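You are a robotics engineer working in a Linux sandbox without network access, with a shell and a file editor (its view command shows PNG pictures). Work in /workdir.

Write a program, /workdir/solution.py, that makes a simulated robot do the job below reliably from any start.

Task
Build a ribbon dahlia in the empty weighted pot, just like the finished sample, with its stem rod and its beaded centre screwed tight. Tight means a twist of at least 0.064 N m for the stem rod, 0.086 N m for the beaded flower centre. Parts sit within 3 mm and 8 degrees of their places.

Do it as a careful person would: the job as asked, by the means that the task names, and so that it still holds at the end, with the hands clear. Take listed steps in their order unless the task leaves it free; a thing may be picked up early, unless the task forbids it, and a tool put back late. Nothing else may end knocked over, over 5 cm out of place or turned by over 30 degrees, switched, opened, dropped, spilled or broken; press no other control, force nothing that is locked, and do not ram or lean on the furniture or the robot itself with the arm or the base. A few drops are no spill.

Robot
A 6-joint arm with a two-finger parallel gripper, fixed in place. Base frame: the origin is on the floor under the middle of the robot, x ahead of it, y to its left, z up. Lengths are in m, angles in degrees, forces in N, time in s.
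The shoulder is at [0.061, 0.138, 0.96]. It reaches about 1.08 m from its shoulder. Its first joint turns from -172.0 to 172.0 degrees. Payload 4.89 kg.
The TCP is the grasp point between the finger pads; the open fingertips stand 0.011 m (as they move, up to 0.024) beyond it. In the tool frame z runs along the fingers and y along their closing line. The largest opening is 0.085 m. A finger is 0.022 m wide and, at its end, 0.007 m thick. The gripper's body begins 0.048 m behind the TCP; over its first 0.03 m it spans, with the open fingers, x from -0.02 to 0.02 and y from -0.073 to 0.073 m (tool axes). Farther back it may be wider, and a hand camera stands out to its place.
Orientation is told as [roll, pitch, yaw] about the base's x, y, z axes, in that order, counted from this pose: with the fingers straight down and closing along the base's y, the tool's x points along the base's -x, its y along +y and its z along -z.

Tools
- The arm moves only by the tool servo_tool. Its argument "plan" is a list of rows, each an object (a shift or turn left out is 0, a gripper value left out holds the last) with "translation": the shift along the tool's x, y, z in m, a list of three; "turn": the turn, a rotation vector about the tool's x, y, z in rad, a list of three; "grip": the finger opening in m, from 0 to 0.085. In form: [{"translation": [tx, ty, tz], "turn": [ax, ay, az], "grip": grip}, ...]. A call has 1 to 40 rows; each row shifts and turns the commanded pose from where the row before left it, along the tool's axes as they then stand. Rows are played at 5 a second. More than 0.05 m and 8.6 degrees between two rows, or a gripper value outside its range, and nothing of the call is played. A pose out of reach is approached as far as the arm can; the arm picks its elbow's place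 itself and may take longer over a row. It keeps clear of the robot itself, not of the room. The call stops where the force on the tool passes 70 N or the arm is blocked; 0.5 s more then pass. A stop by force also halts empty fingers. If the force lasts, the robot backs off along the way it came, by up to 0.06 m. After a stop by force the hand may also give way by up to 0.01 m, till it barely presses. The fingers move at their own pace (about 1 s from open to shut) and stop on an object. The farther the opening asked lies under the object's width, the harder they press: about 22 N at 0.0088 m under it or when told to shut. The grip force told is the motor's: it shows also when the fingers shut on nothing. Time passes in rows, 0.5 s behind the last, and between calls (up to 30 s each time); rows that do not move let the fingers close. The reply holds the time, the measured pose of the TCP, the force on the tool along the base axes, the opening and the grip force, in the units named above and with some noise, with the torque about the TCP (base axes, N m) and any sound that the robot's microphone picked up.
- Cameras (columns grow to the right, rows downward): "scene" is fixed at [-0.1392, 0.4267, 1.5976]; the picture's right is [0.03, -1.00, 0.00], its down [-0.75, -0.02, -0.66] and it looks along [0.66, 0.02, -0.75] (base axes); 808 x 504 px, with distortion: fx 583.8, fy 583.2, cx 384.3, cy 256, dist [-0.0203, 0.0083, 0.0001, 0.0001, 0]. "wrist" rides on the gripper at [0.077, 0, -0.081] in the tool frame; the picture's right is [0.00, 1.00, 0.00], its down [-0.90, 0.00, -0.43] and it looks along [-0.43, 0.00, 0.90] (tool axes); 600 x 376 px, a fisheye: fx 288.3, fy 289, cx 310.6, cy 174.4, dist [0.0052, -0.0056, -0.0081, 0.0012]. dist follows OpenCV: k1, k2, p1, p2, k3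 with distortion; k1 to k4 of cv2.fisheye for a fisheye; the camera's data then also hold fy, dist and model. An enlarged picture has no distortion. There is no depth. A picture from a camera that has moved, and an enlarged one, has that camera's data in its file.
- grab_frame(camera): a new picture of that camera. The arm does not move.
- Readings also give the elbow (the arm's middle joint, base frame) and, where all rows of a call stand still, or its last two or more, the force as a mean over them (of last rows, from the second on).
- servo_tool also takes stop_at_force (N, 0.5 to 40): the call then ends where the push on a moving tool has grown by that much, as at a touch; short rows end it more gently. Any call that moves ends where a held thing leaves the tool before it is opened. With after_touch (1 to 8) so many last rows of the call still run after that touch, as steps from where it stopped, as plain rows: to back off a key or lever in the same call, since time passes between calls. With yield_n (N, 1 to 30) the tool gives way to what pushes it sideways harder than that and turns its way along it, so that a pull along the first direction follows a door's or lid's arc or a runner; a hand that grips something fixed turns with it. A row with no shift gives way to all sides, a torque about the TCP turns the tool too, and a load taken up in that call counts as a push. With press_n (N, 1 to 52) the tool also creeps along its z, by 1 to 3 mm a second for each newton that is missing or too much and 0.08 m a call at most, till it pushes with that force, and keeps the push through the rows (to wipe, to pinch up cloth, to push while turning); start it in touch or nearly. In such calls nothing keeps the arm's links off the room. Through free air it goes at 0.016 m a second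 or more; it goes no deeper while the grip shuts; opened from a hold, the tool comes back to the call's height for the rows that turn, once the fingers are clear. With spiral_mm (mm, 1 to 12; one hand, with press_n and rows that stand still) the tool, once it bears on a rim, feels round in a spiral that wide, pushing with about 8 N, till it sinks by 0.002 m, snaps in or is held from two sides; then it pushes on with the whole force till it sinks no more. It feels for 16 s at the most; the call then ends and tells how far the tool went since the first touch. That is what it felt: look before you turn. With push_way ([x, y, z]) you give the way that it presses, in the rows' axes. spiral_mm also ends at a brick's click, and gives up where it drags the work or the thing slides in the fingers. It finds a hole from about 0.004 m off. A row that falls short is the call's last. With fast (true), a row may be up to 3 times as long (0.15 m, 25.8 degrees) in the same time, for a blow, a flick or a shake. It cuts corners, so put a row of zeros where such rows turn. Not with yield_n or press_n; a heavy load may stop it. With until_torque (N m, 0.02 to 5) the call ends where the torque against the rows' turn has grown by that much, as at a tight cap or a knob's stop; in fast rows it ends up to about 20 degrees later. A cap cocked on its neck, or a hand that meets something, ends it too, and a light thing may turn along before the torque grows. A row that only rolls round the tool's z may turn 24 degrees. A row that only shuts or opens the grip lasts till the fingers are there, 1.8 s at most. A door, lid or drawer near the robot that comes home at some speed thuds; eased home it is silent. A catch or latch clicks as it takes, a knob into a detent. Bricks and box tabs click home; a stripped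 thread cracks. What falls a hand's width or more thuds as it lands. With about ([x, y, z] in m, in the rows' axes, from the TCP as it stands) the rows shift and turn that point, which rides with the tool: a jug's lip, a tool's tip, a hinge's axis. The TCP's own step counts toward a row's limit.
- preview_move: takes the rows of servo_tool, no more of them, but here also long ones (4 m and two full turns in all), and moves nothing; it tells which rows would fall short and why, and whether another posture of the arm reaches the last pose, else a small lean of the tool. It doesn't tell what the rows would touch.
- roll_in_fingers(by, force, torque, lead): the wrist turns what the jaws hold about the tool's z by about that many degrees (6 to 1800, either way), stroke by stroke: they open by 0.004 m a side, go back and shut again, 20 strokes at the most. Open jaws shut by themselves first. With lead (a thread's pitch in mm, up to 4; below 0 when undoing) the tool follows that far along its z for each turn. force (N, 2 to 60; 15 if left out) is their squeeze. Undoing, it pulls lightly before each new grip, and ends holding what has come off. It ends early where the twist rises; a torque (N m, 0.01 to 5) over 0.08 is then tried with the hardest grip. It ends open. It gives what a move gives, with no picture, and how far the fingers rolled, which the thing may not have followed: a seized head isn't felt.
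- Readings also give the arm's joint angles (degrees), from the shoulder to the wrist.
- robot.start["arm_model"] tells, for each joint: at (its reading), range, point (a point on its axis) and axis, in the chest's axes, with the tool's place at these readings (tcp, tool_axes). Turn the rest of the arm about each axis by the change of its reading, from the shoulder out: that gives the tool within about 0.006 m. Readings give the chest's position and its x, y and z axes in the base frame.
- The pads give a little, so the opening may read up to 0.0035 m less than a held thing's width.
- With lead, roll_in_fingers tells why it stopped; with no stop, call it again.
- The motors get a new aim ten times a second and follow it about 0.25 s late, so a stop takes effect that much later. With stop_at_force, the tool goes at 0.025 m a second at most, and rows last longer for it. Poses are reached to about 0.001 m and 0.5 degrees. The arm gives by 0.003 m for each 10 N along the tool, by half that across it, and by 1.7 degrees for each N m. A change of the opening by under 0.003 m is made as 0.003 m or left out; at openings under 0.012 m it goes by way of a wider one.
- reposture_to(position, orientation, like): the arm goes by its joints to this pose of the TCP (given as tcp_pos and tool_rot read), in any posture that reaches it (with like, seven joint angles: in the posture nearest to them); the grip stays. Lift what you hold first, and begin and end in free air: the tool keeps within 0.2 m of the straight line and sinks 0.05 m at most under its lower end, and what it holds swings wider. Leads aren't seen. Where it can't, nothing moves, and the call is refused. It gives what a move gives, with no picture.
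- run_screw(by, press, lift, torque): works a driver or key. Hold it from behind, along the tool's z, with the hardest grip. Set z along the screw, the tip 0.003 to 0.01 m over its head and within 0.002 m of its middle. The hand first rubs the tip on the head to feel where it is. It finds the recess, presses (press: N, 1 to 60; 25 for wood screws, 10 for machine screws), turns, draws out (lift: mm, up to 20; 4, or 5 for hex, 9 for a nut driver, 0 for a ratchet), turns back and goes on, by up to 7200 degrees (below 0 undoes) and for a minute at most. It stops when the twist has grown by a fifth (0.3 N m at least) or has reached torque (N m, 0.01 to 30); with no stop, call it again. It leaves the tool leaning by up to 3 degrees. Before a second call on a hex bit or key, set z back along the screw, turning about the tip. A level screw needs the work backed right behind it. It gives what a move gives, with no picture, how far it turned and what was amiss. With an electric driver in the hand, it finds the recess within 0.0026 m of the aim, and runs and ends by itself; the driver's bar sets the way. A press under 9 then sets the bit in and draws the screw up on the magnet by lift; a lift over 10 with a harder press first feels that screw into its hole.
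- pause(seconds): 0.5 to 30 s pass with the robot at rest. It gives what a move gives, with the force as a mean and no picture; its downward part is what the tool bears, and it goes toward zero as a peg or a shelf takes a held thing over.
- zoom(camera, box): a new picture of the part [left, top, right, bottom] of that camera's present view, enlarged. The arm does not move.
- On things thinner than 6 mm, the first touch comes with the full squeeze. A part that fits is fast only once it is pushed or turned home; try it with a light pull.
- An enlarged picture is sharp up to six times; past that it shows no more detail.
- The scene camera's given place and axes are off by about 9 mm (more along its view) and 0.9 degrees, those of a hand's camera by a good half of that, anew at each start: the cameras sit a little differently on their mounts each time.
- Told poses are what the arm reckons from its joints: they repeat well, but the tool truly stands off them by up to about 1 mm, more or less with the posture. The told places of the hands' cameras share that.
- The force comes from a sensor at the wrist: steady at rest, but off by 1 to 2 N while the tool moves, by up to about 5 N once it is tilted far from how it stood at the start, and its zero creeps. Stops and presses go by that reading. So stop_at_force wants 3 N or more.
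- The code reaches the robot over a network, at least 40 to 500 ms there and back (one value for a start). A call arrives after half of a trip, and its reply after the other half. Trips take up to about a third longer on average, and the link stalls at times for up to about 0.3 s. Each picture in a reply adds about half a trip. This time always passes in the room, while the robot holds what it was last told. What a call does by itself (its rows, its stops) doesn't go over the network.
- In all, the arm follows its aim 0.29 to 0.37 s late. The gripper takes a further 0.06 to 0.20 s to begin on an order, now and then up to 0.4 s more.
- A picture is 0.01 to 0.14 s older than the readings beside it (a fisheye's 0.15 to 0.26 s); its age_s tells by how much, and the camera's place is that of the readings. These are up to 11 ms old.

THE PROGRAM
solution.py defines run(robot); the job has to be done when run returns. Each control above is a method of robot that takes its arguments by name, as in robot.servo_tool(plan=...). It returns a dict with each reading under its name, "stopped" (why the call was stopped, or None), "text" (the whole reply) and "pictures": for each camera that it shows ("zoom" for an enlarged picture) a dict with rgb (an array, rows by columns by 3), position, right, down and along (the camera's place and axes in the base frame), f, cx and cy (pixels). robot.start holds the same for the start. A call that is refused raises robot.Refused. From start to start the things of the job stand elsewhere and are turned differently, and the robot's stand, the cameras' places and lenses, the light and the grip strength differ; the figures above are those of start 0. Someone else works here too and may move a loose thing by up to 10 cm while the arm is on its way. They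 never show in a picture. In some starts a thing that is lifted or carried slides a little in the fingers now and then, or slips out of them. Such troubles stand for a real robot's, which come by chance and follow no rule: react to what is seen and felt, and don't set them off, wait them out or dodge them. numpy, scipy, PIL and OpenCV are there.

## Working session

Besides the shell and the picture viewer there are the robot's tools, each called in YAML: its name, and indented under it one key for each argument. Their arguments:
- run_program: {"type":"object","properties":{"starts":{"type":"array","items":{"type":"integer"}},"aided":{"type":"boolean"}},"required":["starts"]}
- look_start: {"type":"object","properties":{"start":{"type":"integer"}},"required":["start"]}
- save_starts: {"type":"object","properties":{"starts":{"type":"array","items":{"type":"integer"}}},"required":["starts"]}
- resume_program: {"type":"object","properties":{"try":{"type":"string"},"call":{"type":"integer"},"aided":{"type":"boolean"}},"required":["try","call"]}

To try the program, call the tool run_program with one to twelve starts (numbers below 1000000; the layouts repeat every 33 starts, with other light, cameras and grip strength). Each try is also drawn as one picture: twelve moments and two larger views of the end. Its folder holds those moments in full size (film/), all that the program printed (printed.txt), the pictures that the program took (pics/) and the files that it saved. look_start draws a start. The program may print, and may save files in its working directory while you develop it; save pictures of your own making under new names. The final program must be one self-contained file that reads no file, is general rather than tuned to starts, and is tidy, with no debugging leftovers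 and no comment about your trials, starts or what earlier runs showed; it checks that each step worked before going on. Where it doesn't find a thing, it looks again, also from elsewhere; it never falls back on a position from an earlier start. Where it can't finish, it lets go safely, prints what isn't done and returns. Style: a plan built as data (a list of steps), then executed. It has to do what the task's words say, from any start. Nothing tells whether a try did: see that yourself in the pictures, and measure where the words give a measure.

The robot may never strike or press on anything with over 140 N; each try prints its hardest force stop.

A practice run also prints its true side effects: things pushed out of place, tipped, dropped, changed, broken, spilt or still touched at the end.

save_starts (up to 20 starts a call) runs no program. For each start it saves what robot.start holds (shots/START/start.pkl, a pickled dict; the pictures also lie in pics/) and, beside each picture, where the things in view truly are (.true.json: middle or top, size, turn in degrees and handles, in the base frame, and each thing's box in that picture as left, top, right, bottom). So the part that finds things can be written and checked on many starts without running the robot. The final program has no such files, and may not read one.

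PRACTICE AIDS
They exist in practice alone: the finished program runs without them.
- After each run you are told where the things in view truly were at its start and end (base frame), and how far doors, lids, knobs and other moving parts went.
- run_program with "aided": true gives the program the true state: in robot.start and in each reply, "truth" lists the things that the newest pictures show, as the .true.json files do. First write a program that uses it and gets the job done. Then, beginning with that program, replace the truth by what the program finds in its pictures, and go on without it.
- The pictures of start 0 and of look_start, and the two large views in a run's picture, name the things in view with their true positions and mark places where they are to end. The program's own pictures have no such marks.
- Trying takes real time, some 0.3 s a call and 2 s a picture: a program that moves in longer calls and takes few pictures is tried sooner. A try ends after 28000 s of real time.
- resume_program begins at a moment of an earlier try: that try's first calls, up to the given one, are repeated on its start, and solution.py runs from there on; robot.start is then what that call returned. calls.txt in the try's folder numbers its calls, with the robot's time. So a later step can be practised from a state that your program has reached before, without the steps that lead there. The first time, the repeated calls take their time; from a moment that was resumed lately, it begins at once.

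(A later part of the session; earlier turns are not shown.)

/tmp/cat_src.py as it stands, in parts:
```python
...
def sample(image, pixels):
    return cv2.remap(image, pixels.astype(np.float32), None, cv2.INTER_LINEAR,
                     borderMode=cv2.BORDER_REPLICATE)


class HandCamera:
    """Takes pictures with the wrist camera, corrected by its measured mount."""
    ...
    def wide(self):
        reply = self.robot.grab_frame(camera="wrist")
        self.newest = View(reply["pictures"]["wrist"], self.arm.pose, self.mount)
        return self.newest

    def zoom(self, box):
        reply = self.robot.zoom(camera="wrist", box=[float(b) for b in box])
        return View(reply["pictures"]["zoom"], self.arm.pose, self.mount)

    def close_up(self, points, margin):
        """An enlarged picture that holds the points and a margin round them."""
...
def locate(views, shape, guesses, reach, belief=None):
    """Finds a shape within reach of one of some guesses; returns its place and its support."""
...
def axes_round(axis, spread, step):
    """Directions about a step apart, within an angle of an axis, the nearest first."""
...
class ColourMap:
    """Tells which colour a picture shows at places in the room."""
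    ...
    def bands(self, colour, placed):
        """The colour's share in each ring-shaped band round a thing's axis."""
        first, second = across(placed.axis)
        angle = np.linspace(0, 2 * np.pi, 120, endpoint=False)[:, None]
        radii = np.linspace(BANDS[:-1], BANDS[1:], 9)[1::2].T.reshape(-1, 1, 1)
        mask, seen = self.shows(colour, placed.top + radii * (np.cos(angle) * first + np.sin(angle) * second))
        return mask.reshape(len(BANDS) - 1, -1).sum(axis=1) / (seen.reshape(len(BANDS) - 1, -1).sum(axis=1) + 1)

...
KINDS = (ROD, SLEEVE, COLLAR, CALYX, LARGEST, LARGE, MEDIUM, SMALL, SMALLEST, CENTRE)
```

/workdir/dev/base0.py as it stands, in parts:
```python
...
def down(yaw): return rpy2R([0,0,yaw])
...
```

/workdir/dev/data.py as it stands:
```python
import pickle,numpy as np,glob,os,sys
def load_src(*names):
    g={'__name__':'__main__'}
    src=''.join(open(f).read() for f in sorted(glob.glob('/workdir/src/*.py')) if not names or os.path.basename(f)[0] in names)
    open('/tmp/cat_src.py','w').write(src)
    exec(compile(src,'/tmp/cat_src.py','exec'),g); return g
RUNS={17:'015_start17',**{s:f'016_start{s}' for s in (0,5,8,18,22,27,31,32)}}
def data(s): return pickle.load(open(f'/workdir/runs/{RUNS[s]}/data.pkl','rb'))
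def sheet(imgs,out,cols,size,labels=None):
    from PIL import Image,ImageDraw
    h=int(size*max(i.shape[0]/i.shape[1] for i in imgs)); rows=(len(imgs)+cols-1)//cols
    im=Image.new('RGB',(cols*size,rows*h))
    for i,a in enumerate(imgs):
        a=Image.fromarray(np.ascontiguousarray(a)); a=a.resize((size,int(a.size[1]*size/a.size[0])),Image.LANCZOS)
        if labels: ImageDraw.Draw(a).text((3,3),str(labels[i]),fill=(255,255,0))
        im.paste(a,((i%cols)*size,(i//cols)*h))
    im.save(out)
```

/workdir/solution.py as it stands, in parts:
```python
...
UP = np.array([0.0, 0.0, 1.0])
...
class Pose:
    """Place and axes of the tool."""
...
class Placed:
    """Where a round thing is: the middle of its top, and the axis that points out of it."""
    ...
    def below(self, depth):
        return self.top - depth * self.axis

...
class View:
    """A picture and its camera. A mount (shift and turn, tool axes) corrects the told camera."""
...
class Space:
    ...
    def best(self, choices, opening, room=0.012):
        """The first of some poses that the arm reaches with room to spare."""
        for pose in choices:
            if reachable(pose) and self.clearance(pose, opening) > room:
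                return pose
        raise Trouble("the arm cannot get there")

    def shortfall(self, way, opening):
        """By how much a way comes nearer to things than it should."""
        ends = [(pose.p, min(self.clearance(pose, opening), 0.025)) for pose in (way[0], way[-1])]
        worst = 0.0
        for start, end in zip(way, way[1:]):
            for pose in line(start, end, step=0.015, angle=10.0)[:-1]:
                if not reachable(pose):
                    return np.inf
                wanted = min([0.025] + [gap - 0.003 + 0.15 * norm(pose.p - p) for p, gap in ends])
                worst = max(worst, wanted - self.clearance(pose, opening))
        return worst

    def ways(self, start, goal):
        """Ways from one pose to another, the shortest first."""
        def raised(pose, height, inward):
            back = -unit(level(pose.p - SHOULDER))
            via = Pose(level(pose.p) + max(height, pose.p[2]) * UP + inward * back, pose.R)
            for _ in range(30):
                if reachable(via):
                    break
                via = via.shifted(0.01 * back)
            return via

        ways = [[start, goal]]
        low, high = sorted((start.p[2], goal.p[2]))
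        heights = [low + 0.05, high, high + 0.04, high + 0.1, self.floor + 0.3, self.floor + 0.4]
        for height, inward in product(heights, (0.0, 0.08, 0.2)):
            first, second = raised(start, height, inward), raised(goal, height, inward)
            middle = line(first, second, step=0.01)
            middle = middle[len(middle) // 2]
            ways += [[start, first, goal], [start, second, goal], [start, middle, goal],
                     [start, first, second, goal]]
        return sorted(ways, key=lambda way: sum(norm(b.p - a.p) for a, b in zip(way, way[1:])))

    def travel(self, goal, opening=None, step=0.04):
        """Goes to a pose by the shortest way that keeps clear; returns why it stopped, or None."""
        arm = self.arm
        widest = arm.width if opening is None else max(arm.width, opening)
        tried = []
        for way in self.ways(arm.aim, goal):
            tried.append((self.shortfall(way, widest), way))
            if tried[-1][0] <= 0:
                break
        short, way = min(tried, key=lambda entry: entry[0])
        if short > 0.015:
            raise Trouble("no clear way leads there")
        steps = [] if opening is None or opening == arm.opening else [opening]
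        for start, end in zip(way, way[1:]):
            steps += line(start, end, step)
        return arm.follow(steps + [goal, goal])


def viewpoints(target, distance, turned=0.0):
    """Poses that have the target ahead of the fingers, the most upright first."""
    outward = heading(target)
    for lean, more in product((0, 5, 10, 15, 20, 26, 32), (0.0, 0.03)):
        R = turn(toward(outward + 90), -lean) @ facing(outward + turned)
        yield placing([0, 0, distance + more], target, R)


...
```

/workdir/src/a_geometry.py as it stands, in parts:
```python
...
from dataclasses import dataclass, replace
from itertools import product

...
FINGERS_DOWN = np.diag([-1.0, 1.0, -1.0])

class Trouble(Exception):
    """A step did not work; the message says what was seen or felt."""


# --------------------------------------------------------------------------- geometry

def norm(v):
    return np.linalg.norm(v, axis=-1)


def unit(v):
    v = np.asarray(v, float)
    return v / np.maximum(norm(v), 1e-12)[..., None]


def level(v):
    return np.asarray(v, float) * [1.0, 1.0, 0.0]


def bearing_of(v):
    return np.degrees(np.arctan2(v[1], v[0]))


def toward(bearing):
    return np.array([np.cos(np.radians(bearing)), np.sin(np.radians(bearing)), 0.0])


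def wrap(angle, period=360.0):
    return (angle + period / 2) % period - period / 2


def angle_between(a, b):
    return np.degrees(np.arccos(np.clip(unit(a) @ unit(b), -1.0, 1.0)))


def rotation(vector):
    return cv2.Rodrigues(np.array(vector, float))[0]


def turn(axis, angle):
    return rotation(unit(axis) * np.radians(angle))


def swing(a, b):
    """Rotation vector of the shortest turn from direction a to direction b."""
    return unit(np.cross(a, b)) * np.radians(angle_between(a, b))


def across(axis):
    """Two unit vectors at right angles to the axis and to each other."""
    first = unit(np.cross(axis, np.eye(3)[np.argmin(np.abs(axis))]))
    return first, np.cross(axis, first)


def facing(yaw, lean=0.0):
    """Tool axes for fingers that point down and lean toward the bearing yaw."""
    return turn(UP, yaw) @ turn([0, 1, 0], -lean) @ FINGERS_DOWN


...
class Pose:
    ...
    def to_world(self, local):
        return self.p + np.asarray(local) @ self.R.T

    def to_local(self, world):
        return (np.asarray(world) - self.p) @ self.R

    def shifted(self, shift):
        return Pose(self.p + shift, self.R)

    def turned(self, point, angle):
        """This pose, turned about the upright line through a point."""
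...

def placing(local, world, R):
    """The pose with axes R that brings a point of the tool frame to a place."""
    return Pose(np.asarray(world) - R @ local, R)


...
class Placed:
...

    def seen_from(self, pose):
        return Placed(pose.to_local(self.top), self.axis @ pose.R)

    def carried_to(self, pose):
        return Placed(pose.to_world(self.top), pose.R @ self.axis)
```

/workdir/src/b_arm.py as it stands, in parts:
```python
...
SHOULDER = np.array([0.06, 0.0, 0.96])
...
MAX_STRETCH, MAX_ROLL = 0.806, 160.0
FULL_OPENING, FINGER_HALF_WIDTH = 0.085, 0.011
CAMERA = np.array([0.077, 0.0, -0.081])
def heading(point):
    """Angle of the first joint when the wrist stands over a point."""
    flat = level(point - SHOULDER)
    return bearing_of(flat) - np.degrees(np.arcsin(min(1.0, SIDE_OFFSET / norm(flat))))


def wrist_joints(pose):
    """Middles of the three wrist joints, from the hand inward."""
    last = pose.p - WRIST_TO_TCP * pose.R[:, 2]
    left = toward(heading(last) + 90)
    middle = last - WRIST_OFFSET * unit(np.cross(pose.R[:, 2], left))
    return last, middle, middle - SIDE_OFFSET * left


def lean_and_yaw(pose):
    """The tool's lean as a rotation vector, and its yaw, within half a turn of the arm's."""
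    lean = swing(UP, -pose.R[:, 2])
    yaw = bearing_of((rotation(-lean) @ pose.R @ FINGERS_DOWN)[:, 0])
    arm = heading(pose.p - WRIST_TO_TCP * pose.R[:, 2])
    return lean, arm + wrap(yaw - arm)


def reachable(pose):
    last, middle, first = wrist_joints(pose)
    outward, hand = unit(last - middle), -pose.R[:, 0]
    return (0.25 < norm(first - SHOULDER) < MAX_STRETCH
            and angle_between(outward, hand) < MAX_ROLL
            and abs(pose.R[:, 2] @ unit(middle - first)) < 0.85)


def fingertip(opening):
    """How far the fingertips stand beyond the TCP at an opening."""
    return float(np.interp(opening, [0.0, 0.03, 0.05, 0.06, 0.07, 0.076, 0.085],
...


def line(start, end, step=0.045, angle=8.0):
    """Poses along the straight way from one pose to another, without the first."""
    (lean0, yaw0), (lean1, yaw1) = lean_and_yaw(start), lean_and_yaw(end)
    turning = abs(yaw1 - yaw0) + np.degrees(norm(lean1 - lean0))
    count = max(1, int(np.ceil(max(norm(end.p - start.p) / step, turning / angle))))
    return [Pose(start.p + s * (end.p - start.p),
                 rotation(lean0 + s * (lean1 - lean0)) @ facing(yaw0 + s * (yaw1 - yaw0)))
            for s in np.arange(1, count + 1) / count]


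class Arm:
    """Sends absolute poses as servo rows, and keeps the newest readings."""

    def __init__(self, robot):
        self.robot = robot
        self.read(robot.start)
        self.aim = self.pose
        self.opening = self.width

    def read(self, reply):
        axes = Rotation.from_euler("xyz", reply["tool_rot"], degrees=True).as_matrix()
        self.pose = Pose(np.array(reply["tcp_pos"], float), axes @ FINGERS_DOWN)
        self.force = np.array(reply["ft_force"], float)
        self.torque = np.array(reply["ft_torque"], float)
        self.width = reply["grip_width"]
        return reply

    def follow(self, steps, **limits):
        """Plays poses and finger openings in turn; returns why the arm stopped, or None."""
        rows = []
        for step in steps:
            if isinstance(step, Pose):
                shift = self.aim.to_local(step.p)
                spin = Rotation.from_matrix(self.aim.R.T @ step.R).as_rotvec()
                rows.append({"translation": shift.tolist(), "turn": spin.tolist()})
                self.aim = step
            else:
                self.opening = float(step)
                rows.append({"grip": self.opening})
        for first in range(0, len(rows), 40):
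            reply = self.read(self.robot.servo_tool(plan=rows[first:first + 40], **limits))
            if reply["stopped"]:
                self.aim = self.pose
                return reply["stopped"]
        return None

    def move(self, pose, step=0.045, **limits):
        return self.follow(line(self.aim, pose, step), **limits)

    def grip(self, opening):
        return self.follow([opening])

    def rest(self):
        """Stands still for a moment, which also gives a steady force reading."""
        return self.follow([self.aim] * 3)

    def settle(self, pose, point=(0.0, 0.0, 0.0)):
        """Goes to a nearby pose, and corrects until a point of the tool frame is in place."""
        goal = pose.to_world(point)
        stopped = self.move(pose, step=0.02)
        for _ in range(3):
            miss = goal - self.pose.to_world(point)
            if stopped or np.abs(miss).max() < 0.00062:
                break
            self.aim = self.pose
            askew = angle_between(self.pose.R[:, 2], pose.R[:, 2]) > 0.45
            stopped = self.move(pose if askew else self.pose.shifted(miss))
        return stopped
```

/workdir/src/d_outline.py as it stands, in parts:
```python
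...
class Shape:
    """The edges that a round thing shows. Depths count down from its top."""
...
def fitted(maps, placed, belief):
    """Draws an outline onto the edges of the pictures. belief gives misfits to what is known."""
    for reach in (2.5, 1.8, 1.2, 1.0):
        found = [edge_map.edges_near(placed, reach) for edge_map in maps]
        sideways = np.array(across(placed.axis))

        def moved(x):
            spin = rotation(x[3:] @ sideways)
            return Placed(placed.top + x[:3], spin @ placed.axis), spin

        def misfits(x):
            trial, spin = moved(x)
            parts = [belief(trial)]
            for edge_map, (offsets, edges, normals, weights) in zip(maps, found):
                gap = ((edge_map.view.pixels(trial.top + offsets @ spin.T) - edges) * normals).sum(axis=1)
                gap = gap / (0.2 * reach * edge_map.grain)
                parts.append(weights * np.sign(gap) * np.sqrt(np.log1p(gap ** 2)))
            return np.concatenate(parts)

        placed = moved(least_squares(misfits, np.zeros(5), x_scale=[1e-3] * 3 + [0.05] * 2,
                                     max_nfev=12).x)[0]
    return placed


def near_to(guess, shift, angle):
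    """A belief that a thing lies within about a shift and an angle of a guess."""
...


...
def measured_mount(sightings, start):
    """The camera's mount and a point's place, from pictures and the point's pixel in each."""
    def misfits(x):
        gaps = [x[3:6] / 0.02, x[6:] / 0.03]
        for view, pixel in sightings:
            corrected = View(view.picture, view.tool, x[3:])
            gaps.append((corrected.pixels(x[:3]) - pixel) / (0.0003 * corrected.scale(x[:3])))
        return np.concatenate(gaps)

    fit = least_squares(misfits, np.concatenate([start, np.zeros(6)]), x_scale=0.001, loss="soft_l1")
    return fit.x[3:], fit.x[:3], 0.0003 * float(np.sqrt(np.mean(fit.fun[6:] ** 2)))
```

View /workdir/view/a.png

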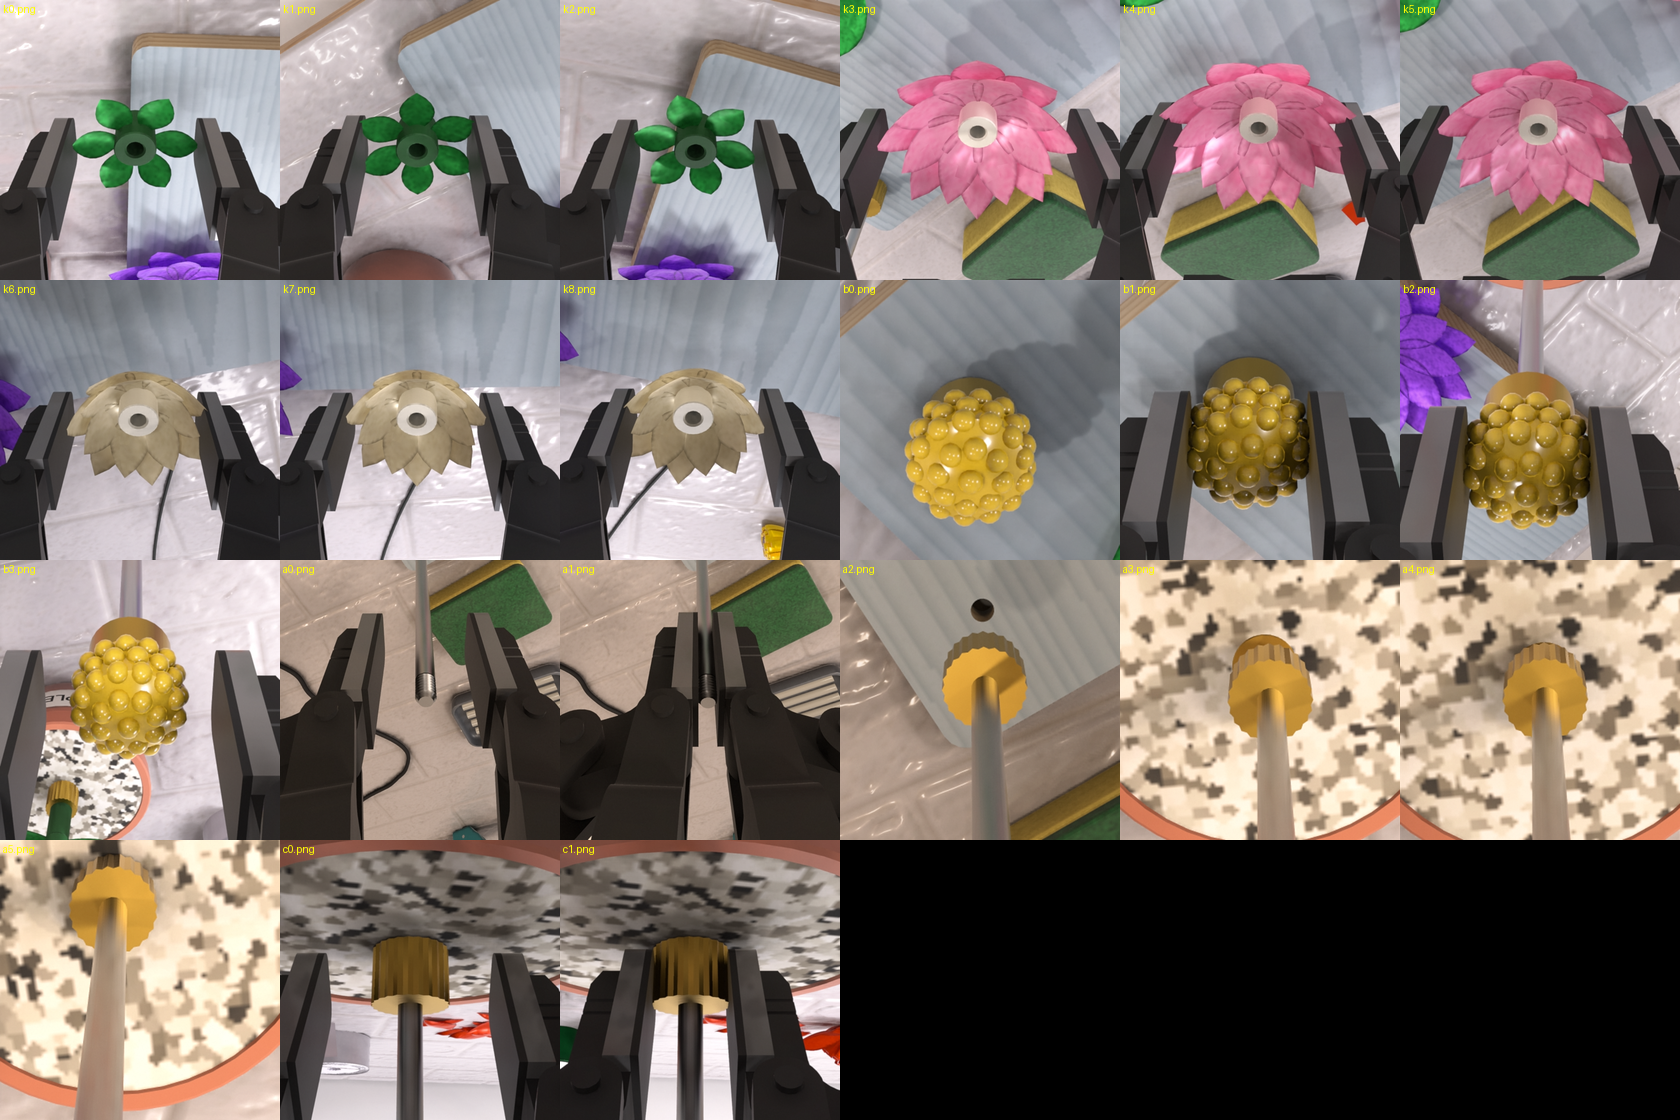

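```bash
cd /workdir/dev && cat > t_tilt.py <<'E'
from data import *
globals().update(load_src())
im=[];lab=[]
for s in RUNS:
    S,things,_=data(s)
    for tag,p,tp,tR in S:
        if isinstance(tag,tuple) and tag[0]=='part':
            t=[t for t in things if t['name']==tag[1] and t['centre']==tag[2]][0]
            if t['tilt']>5: im.append(p['rgb']); lab.append(f"{s} {t['name'][:9]} {t['tilt']} {t['foot_top_z']}")
sheet(im,'../view/a.png',6,290,lab)
E
python t_tilt.py
```

```text
(no output)
```

View /workdir/view/a.png

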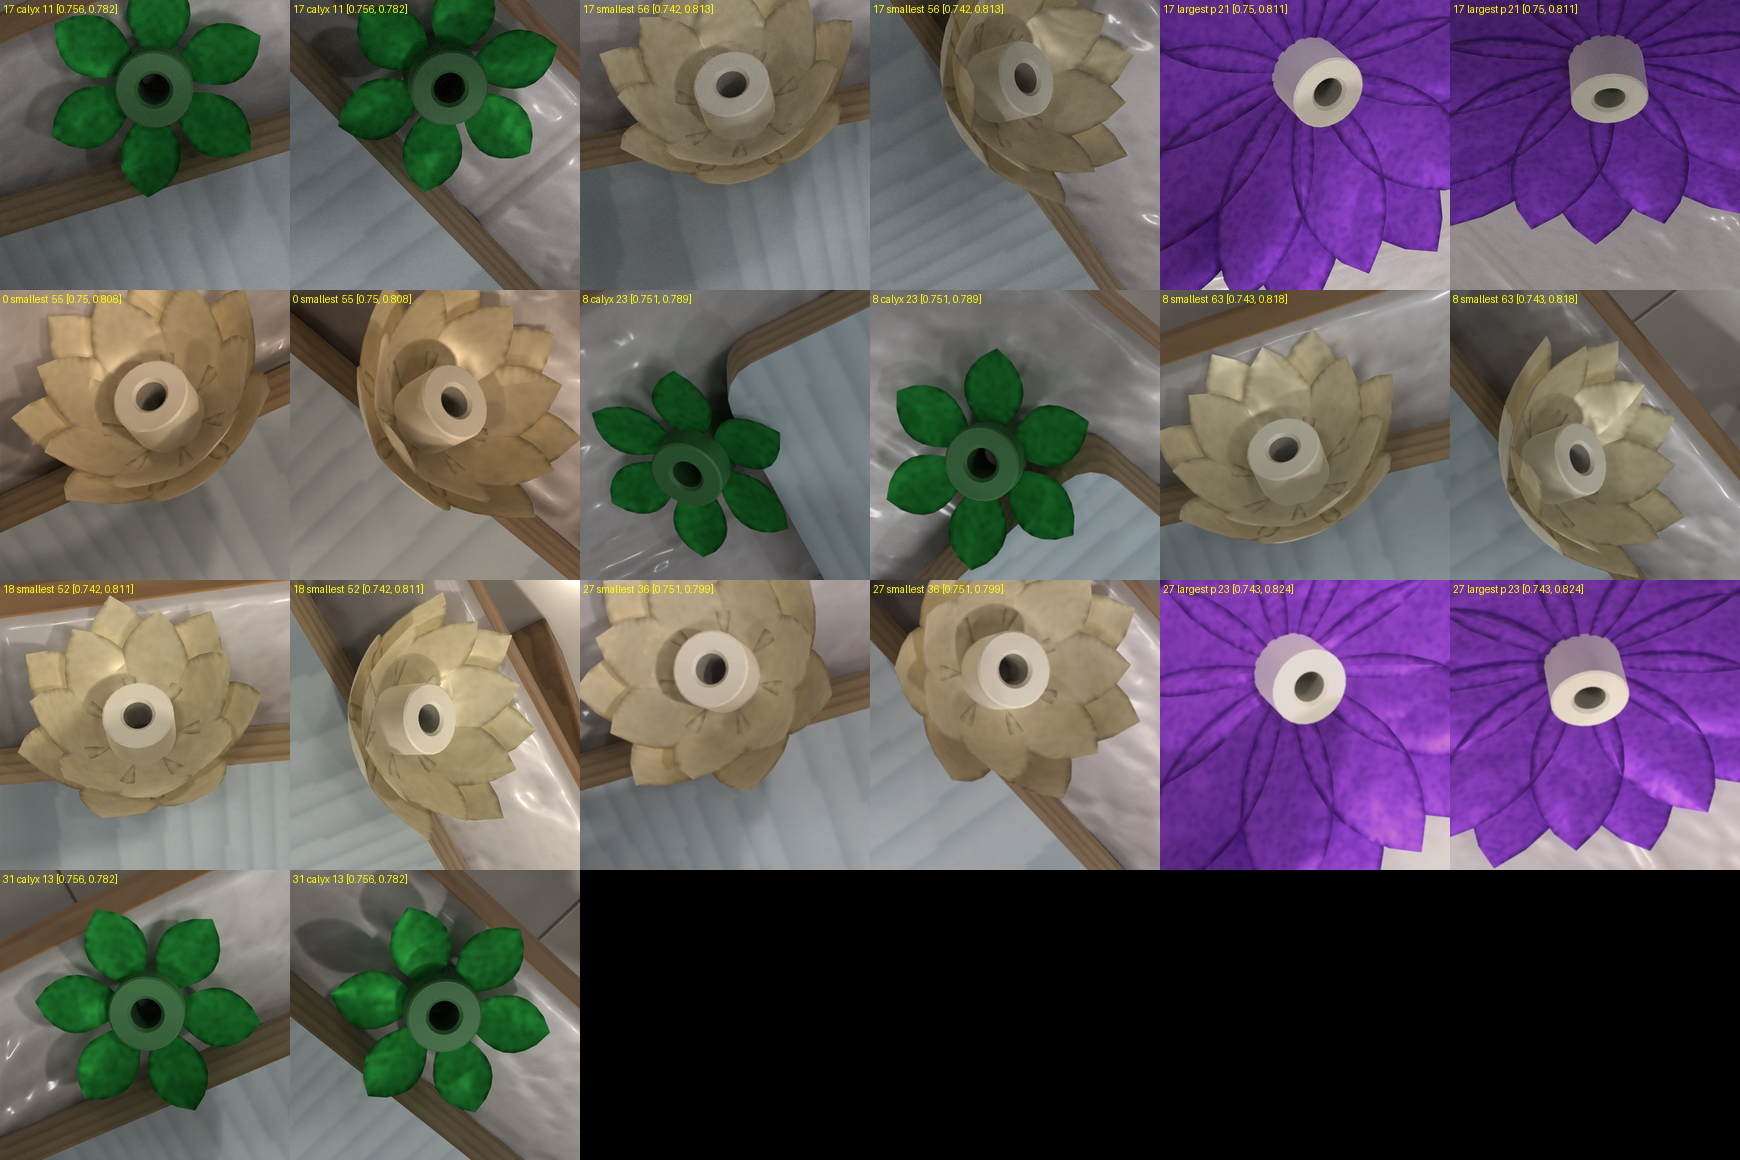

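```bash
cd /workdir && sed -n '/^def tw/,/^def run/p' runs/013_start2/solution.py; cd dev && cat > t_near.py <<'E'
from data import *
globals().update(load_src())
M=pickle.load(open('mounts.pkl','rb'))
np.set_printoptions(linewidth=200,precision=2,suppress=True)
for name,col in (('smallest petal ring','beige'),('largest petal ring','purple'),('large petal ring','purple'),('medium petal ring','pink'),('small petal ring','pink')):
  print(name)
  for s in RUNS:
    S,things,_=data(s)
    for tag,p,tp,tR in S:
        if isinstance(tag,tuple) and tag[0]=='near' and tag[1]==name:
            t=[t for t in things if t['name']==tag[1] and t['centre']==tag[2]][0]
            cm=ColourMap(View(p,Pose(tp,tR),M[s][0]))
            vs=[View(p,Pose(tp,tR),M[s][0]) for tg,p,tp,tR in S if isinstance(tg,tuple) and tg[0]=='part' and tg[1]==name]
            k=[k for k in KINDS if k.name==name][0]
            pl,su=locate(vs,k.shape,[Placed(np.array(t['centre'])+0.004*UP,a) for a in axes_round(UP,66,11)],0.02)
            print(s,t['tilt'],round(su,2),cm.bands(col,Placed(pl.below(0.003),pl.axis)))
E
python t_near.py
```

```text
def tw(a): return -a.T@a.R[:,2]
def stroke(a,axis,deg,yaw0,lean,z,press=0.0025,**kw):
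    p=np.array([axis[0],axis[1],z]); ang=23 if lean==0 else 8.4
    rows=a.rows(p,hand(yaw0+deg/2,lean),ang=ang)+[{},{'grip':0.0}]+a.rows(p-[0,0,press],a.cR)
    o=a.play(rows); t0=tw(a); f0=a.F[2]
    o=a.play(a.rows(a.cp,hand(yaw0,lean),ang=ang)+a.rows(a.cp,hand(yaw0-deg/2,lean),ang=ang),**kw)
    print('  stroke %.1f'%o['time'],o['tcp_pos'],o['tool_rot'],'tw %.3f %.3f'%(t0,tw(a)),f0,o['ft_force'],o['ft_torque'],o['grip_width'],(o['stopped'] or '')[:50])
    return o
def back(a,axis,z,yaw0,lean,g):
    a.play(a.rows(np.array([axis[0],axis[1],z]),a.cR)+[{'grip':g}]+a.rows(np.array([axis[0],axis[1],z]),hand(yaw0,lean),ang=23 if lean==0 else 8.4))
def run(robot):
smallest petal ring
17 56 0.82 [0.25 0.41 0.99 0.99 0.82 0.32 0.03 0.   0.   0.01 0.01]
0 55 0.82 [0.95 0.97 1.   1.   0.82 0.36 0.04 0.   0.   0.   0.  ]
5 0 0.91 [0.5  0.18 1.   1.   0.92 0.29 0.01 0.   0.   0.   0.  ]
8 63 0.82 [1.   0.97 1.   1.   0.78 0.36 0.05 0.   0.   0.   0.  ]
18 52 0.78 [0.59 0.36 0.99 1.   0.88 0.37 0.03 0.01 0.02 0.01 0.02]
22 0 0.92 [0.05 0.27 0.98 1.   0.86 0.28 0.01 0.   0.   0.   0.  ]
27 36 0.91 [0.57 0.32 1.   1.   0.91 0.29 0.   0.   0.   0.   0.  ]
31 0 0.91 [0.63 0.64 1.   1.   0.93 0.29 0.01 0.   0.   0.   0.  ]
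32 0 0.92 [0.68 0.36 1.   1.   0.93 0.28 0.01 0.   0.   0.   0.  ]
largest petal ring
17 21 0.94 [0.   0.03 0.71 0.98 1.   1.   1.   1.   0.77 0.19 0.  ]
0 0 0.94 [0.   0.03 0.85 1.   1.   1.   1.   1.   0.8  0.2  0.  ]
5 0 0.92 [0.   0.05 0.71 0.98 1.   1.   1.   1.   0.79 0.21 0.  ]
8 0 0.93 [0.   0.04 0.76 1.   1.   1.   1.   1.   0.74 0.18 0.  ]
18 0 0.94 [0.   0.04 0.76 0.99 1.   1.   1.   1.   0.79 0.21 0.  ]
22 0 0.95 [0.   0.04 0.84 1.   1.   1.   1.   1.   0.79 0.2  0.  ]
27 23 0.95 [0.   0.02 0.75 1.   1.   1.   1.   1.   0.77 0.19 0.  ]
31 0 0.91 [0.   0.03 0.82 1.   1.   1.   1.   1.   0.83 0.23 0.  ]
32 0 0.94 [0.   0.04 0.84 1.   1.   1.   1.   1.   0.83 0.22 0.  ]
large petal ring
17 0 0.95 [0.   0.05 0.87 1.   1.   1.   1.   0.97 0.41 0.02 0.  ]
0 0 0.94 [0.   0.03 0.85 1.   1.   1.   1.   0.97 0.42 0.03 0.  ]
5 0 0.94 [0.   0.04 0.78 1.   1.   1.   1.   0.95 0.4  0.03 0.  ]
8 0 0.92 [0.   0.04 0.84 1.   1.   1.   1.   0.93 0.34 0.01 0.  ]
18 0 0.95 [0.   0.03 0.83 1.   1.   1.   1.   0.96 0.41 0.03 0.  ]
22 0 0.95 [0.   0.04 0.84 1.   1.   1.   1.   0.96 0.41 0.02 0.  ]
27 0 0.94 [0.   0.03 0.85 1.   1.   1.   1.   0.96 0.39 0.02 0.  ]
31 0 0.91 [0.   0.04 0.87 1.   1.   1.   1.   0.96 0.4  0.02 0.  ]
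32 0 0.95 [0.   0.03 0.85 1.   1.   1.   1.   0.97 0.43 0.03 0.  ]
medium petal ring
17 0 0.88 [0.   0.09 0.91 1.   1.   1.   0.98 0.57 0.08 0.   0.  ]
0 0 0.87 [0.   0.05 0.9  0.99 0.97 0.98 0.96 0.56 0.08 0.   0.  ]
5 0 0.87 [0.   0.05 0.88 0.99 0.94 0.96 0.96 0.53 0.06 0.   0.  ]
8 0 0.87 [0.   0.06 0.88 1.   0.99 1.   0.96 0.52 0.07 0.   0.  ]
18 0 0.89 [0.   0.06 0.87 1.   1.   1.   0.98 0.56 0.08 0.   0.  ]
22 0 0.88 [0.   0.06 0.89 1.   1.   1.   0.98 0.58 0.08 0.   0.  ]
27 0 0.89 [0.   0.06 0.92 1.   1.   1.   0.99 0.61 0.1  0.   0.  ]
31 0 0.88 [0.   0.06 0.89 1.   1.   1.   0.98 0.58 0.09 0.   0.  ]
32 0 0.9 [0.   0.05 0.9  0.99 0.97 0.99 0.99 0.6  0.09 0.   0.  ]
small petal ring
17 0 0.91 [0.   0.06 0.9  1.   1.   0.98 0.55 0.08 0.   0.   0.  ]
0 0 0.91 [0.   0.06 0.88 1.   1.   0.98 0.55 0.08 0.   0.   0.  ]
5 0 0.92 [0.   0.06 0.88 1.   1.   0.97 0.53 0.08 0.   0.   0.  ]
8 0 0.91 [0.   0.07 0.89 1.   1.   0.97 0.5  0.07 0.   0.   0.  ]
18 0 0.91 [0.   0.06 0.88 1.   1.   0.97 0.52 0.08 0.   0.   0.  ]
22 0 0.92 [0.   0.06 0.9  1.   1.   0.98 0.53 0.07 0.   0.   0.  ]
27 0 0.92 [0.   0.05 0.9  1.   0.98 0.98 0.55 0.07 0.   0.   0.  ]
31 0 0.91 [0.   0.06 0.89 1.   1.   0.98 0.55 0.08 0.   0.   0.  ]
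32 0 0.91 [0.   0.06 0.89 1.   1.   0.98 0.56 0.09 0.   0.   0.  ]
```

```bash
cd /workdir && python - <<'E'
import re
def sub(f,a,b):
    s=open(f).read(); assert a in s,(f,a); open(f,'w').write(s.replace(a,b))
# geometry
sub('src/a_geometry.py','''def placing(local, world, R):''','''def uprighting(axis, yaw):
    """Tool axes, at about this yaw, that set an axis of the tool frame upright."""
    return facing(yaw) @ rotation(swing(axis, -UP))


def placing(local, world, R):''')
sub('src/a_geometry.py','''    def seen_from(self, pose):''','''    def shifted(self, shift):
        return Placed(self.top + shift, self.axis)

    def seen_from(self, pose):''')
# arm
sub('src/b_arm.py','''    turning = abs(yaw1 - yaw0) + np.degrees(norm(lean1 - lean0))
''','''    turning = abs(yaw1 - yaw0) + np.degrees(norm(lean1 - lean0))
    if norm(lean0) + norm(lean1) + norm(end.p - start.p) < 1e-6:
        angle = 20.0    # rows that only roll may turn farther
''')
s=open('src/b_arm.py').read()
s=s[:s.index('class Arm:')]+'''class Arm:
    """Sends absolute poses as servo rows, and keeps the newest readings."""

    def __init__(self, robot):
        self.robot = robot
        self.read(robot.start)
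        self.aim = self.pose
        self.opening = self.width

    def read(self, reply):
        axes = Rotation.from_euler("xyz", reply["tool_rot"], degrees=True).as_matrix()
        self.pose = Pose(np.array(reply["tcp_pos"], float), axes @ FINGERS_DOWN)
        self.wrench = np.array([reply["ft_force"], reply["ft_torque"]], float) @ self.pose.R
        self.width = reply["grip_width"]
        return reply

    def follow(self, steps, touch=None):
        """Plays poses and finger openings in turn. Tells whether a touch of this force ended it."""
        rows = []
        for step in steps:
            if isinstance(step, Pose):
                shift = self.aim.to_local(step.p)
                spin = Rotation.from_matrix(self.aim.R.T @ step.R).as_rotvec()
                rows.append({"translation": shift.round(7).tolist(), "turn": spin.round(7).tolist()})
                self.aim = step
            else:
                self.opening = float(step)
                rows.append({"grip": self.opening})
        limits = {"stop_at_force": touch} if touch else {}
        for first in range(0, len(rows), 40):
            try:
                stopped = self.read(self.robot.servo_tool(plan=rows[first:first + 40], **limits))["stopped"]
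            except self.robot.Refused as refusal:
                stopped = f"refused: {refusal}"
            if stopped:
                self.aim = self.pose
                if "left the tool" in stopped:
                    raise Slipped("the part slipped out of the fingers")
                if touch and "force" in stopped:
                    return True
                raise Trouble(f"the arm stopped ({stopped})")
        return False

    def move(self, pose, step=0.045):
        self.follow(line(self.aim, pose, step))

    def grip(self, opening):
        self.follow([opening])

    def feel(self, count=2):
        """Force and torque on the resting tool, in its own axes, as a mean of some readings."""
        readings = []
        for _ in range(count):
            self.follow([self.aim])
            readings.append(self.wrench)
        return np.mean(readings, axis=0)

    def load_since(self, free, point):
        """The upward push, and the twist about the upright through a point, since a reading."""
        force, torque = (self.wrench - free) @ self.pose.R.T
        return force[2], (torque + np.cross(self.pose.p - point, force))[2]

    def settle(self, pose, point=(0.0, 0.0, 0.0)):
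        """Goes to a nearby pose, and corrects until a point of the tool frame is in place."""
        goal = pose.to_world(point)
        self.move(pose, step=0.02)
        for _ in range(3):
            miss = goal - self.pose.to_world(point)
            if np.abs(miss).max() < 0.00062:
                break
            self.aim = self.pose
            askew = angle_between(self.pose.R[:, 2], pose.R[:, 2]) > 0.45
            self.move(pose if askew else self.pose.shifted(miss))

    def probe(self, pose, touch=3.5):
        """Goes slowly to a pose unless something is in the way; returns how far short it ends."""
        way, short = unit(pose.p - self.aim.p), np.inf
        for _ in range(6):
            if not self.follow(line(self.aim, pose, step=0.005), touch):
                return 0.0
            short, before = float((pose.p - self.pose.p) @ way), short
            if short < 0.001 or short > before - 0.001:
                break
        return max(short, 0.0)
'''
open('src/b_arm.py','w').write(s)
sub('src/a_geometry.py','''class Trouble(Exception):
    """A step did not work; the message says what was seen or felt."""
''','''class Trouble(Exception):
    """A step did not work; the message says what was seen or felt."""


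class Slipped(Trouble):
    """What the fingers held has left them."""
''')
# outline
sub('src/d_outline.py','''        gaps = [x[3:6] / 0.02, x[6:] / 0.03]''','''        gaps = [(x[:3] - start) / 0.03, x[3:6] / 0.02, x[6:] / 0.03]''')
sub('src/d_outline.py','fit.fun[6:]','fit.fun[9:]')
E
cat > src/e_colour.py <<'E'

# --------------------------------------------------------------------------- colours

# Hue from and to, then saturation from and to, in a picture whose grey is balanced.
COLOURS = {"green": (100, 155, 0.22, 1.0), "purple": (250, 295, 0.35, 1.0),
           "pink": (320, 355, 0.2, 0.62), "beige": (37, 60, 0.15, 0.42),
           "yellow": (38, 58, 0.44, 1.0), "clay": (6, 25, 0.25, 0.62),
           "board": (175, 220, 0.07, 0.3), "any": (0, 360, 0.25, 1.0)}
BANDS = 0.001 * np.array([0, 5, 9, 13, 18, 24, 31, 39, 47, 56, 66, 76])
CELL = 0.0015


def grey_of(rgb):
    """The colour that light grey has in a picture."""
    some = rgb.reshape(-1, 3)[::7].astype(np.float32)
    darkest = some.min(axis=1)
    low, high = np.quantile(darkest, [0.6, 0.9])
    return np.median(some[(darkest >= low) & (darkest <= high)], axis=0)


class ColourMap:
    """Tells which colour a picture shows at places in the room."""

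    def __init__(self, view, cast=None):
        self.view, self.masks = view, {}
        grey = grey_of(view.rgb)
        if cast is not None:
            grey = (cast * grey.mean() / cast.mean()).astype(np.float32)
        smooth = cv2.GaussianBlur(view.rgb.astype(np.float32), (0, 0), 0.8)
        self.hsv = cv2.cvtColor(smooth / grey, cv2.COLOR_RGB2HSV)

    def mask(self, colour):
        if colour not in self.masks:
            hue, saturation, value = np.moveaxis(self.hsv, 2, 0)
            first, last, pale, strong = COLOURS[colour]
            self.masks[colour] = ((hue >= first) & (hue <= last) & (saturation >= pale)
                                  & (saturation <= strong) & (value > 0.16)).astype(np.float32)
        return self.masks[colour]

    def shows(self, colour, points):
        """For a grid of points: how far each has the colour, and whether it is in the picture."""
        pixels = self.view.pixels(points)
        seen = self.view.inside(pixels).astype(np.float32)
        return sample(self.mask(colour), pixels) * seen, seen

    def bands(self, colour, placed):
        """The colour's share in each ring-shaped band round a thing's axis."""
        first, second = across(placed.axis)
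        angle = np.linspace(0, 2 * np.pi, 120, endpoint=False)[:, None]
        radii = np.linspace(BANDS[:-1], BANDS[1:], 9)[1::2].T.reshape(-1, 1, 1)
        mask, seen = self.shows(colour, placed.top + radii * (np.cos(angle) * first + np.sin(angle) * second))
        return mask.reshape(len(BANDS) - 1, -1).sum(axis=1) / (seen.reshape(len(BANDS) - 1, -1).sum(axis=1) + 1)

    def misfit(self, colour, shares, placed):
        """How far the bands round a thing are from having these shares."""
        return float(norm(self.bands(colour, placed)[:len(shares)] - shares) / norm(shares))

    def spots(self, colour, shares, middle, span):
        """Places on the level of a point, near it, where the bands have about these shares."""
        steps = np.arange(-span, span, CELL)
        grid = middle + np.stack([*np.meshgrid(steps, steps), np.zeros((len(steps),) * 2)], axis=-1)
        mask, seen = self.shows(colour, grid)
        misfit = np.zeros_like(mask)
        for share, inner, outer in zip(shares, BANDS, BANDS[1:]):
            cells = np.arange(-int(outer / CELL), int(outer / CELL) + 1) * CELL
            radius = np.hypot(*np.meshgrid(cells, cells))
            band = ((radius >= inner) & (radius < outer)).astype(np.float32)
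            band /= band.sum()
            found = cv2.filter2D(mask, -1, band, borderType=cv2.BORDER_CONSTANT)
            visible = cv2.filter2D(seen, -1, band, borderType=cv2.BORDER_CONSTANT)
            misfit += (found / np.maximum(visible, 0.5) - share) ** 2 + 0.03 * (1 - visible)
        misfit = np.sqrt(np.maximum(misfit, 0)) / norm(shares)
        best = (misfit == ndimage.minimum_filter(misfit, 15)) & (misfit < 0.55)
        return [(float(misfit[cell]), grid[cell]) for cell in zip(*np.nonzero(best))]

    def long_way(self, colour, placed, length):
        """The direction across a thing's axis in which its colour reaches farthest."""
        first, second = across(placed.axis)
        angle = np.radians(np.arange(180))
        ways = np.cos(angle)[:, None] * first + np.sin(angle)[:, None] * second
        mask, _ = self.shows(colour, placed.top + np.linspace(-length, length, 60)[:, None, None] * ways)
        reach = ndimage.gaussian_filter1d(mask.sum(axis=0), 8, mode="wrap")
        return ways[np.argmax(reach)]

E
cat > src/f_travel.py <<'E'

# --------------------------------------------------------------------------- keeping clear

def body_balls(pose, opening):
    """Balls (middles and radii) that cover the hand, its camera and the wrist; fingers first."""
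    half, balls = opening / 2, []
    for side in (-1, 1):
        balls += [(0, side * (half + 0.002), fingertip(opening) - 0.012, 0.012),
                  (0, side * (half + 0.012), -0.02, 0.018)]
    balls += [(0, side * (0.043 + 0.12 * opening), -0.055, 0.021) for side in (-1, 1)]
    balls += [(0, 0, -0.07, 0.03), (0, 0, -0.11, 0.042), (0, 0, -0.17, 0.045),
              (CAMERA[0], 0, CAMERA[2] - 0.012, 0.028)]
    balls = np.array(balls)
    last, middle, first = wrist_joints(pose)
    wrist = [last, middle, (middle + first) / 2, first, first + 0.2 * (first - middle),
             first + 0.08 * unit(SHOULDER - first), first + 0.16 * unit(SHOULDER - first)]
    return (np.vstack([pose.to_world(balls[:, :3]), wrist]),
            np.concatenate([balls[:, 3], [0.046] * len(wrist)]))


class Space:
    """What stands on the bench, as upright cylinders over a floor that covers all low things."""

    def __init__(self, arm, floor):
        self.arm, self.floor = arm, floor
        self.things = {}
        self.load = np.zeros((0, 3))

    def put(self, name, point, *cylinders):
        """Notes a thing that is made of cylinders (radius, bottom, top) round a point."""
        self.things[name] = [(point[0], point[1], *cylinder) for cylinder in cylinders]

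    def gaps(self, points, but=()):
        """How far each point is from the nearest thing."""
        gaps = points[:, 2] - (-np.inf if "floor" in but else self.floor)
        for name, cylinders in self.things.items():
            for x, y, radius, bottom, top in () if name in but else cylinders:
                aside = np.maximum(np.hypot(points[:, 0] - x, points[:, 1] - y) - radius, 0)
                above = np.maximum(np.maximum(points[:, 2] - top, bottom - points[:, 2]), 0)
                gaps = np.minimum(gaps, np.hypot(aside, above))
        return gaps

    def hides(self, eye, point):
        return self.gaps(np.linspace(eye, point, 100), but=("floor", "rod")).min() < 0.003

    def clearance(self, pose, opening):
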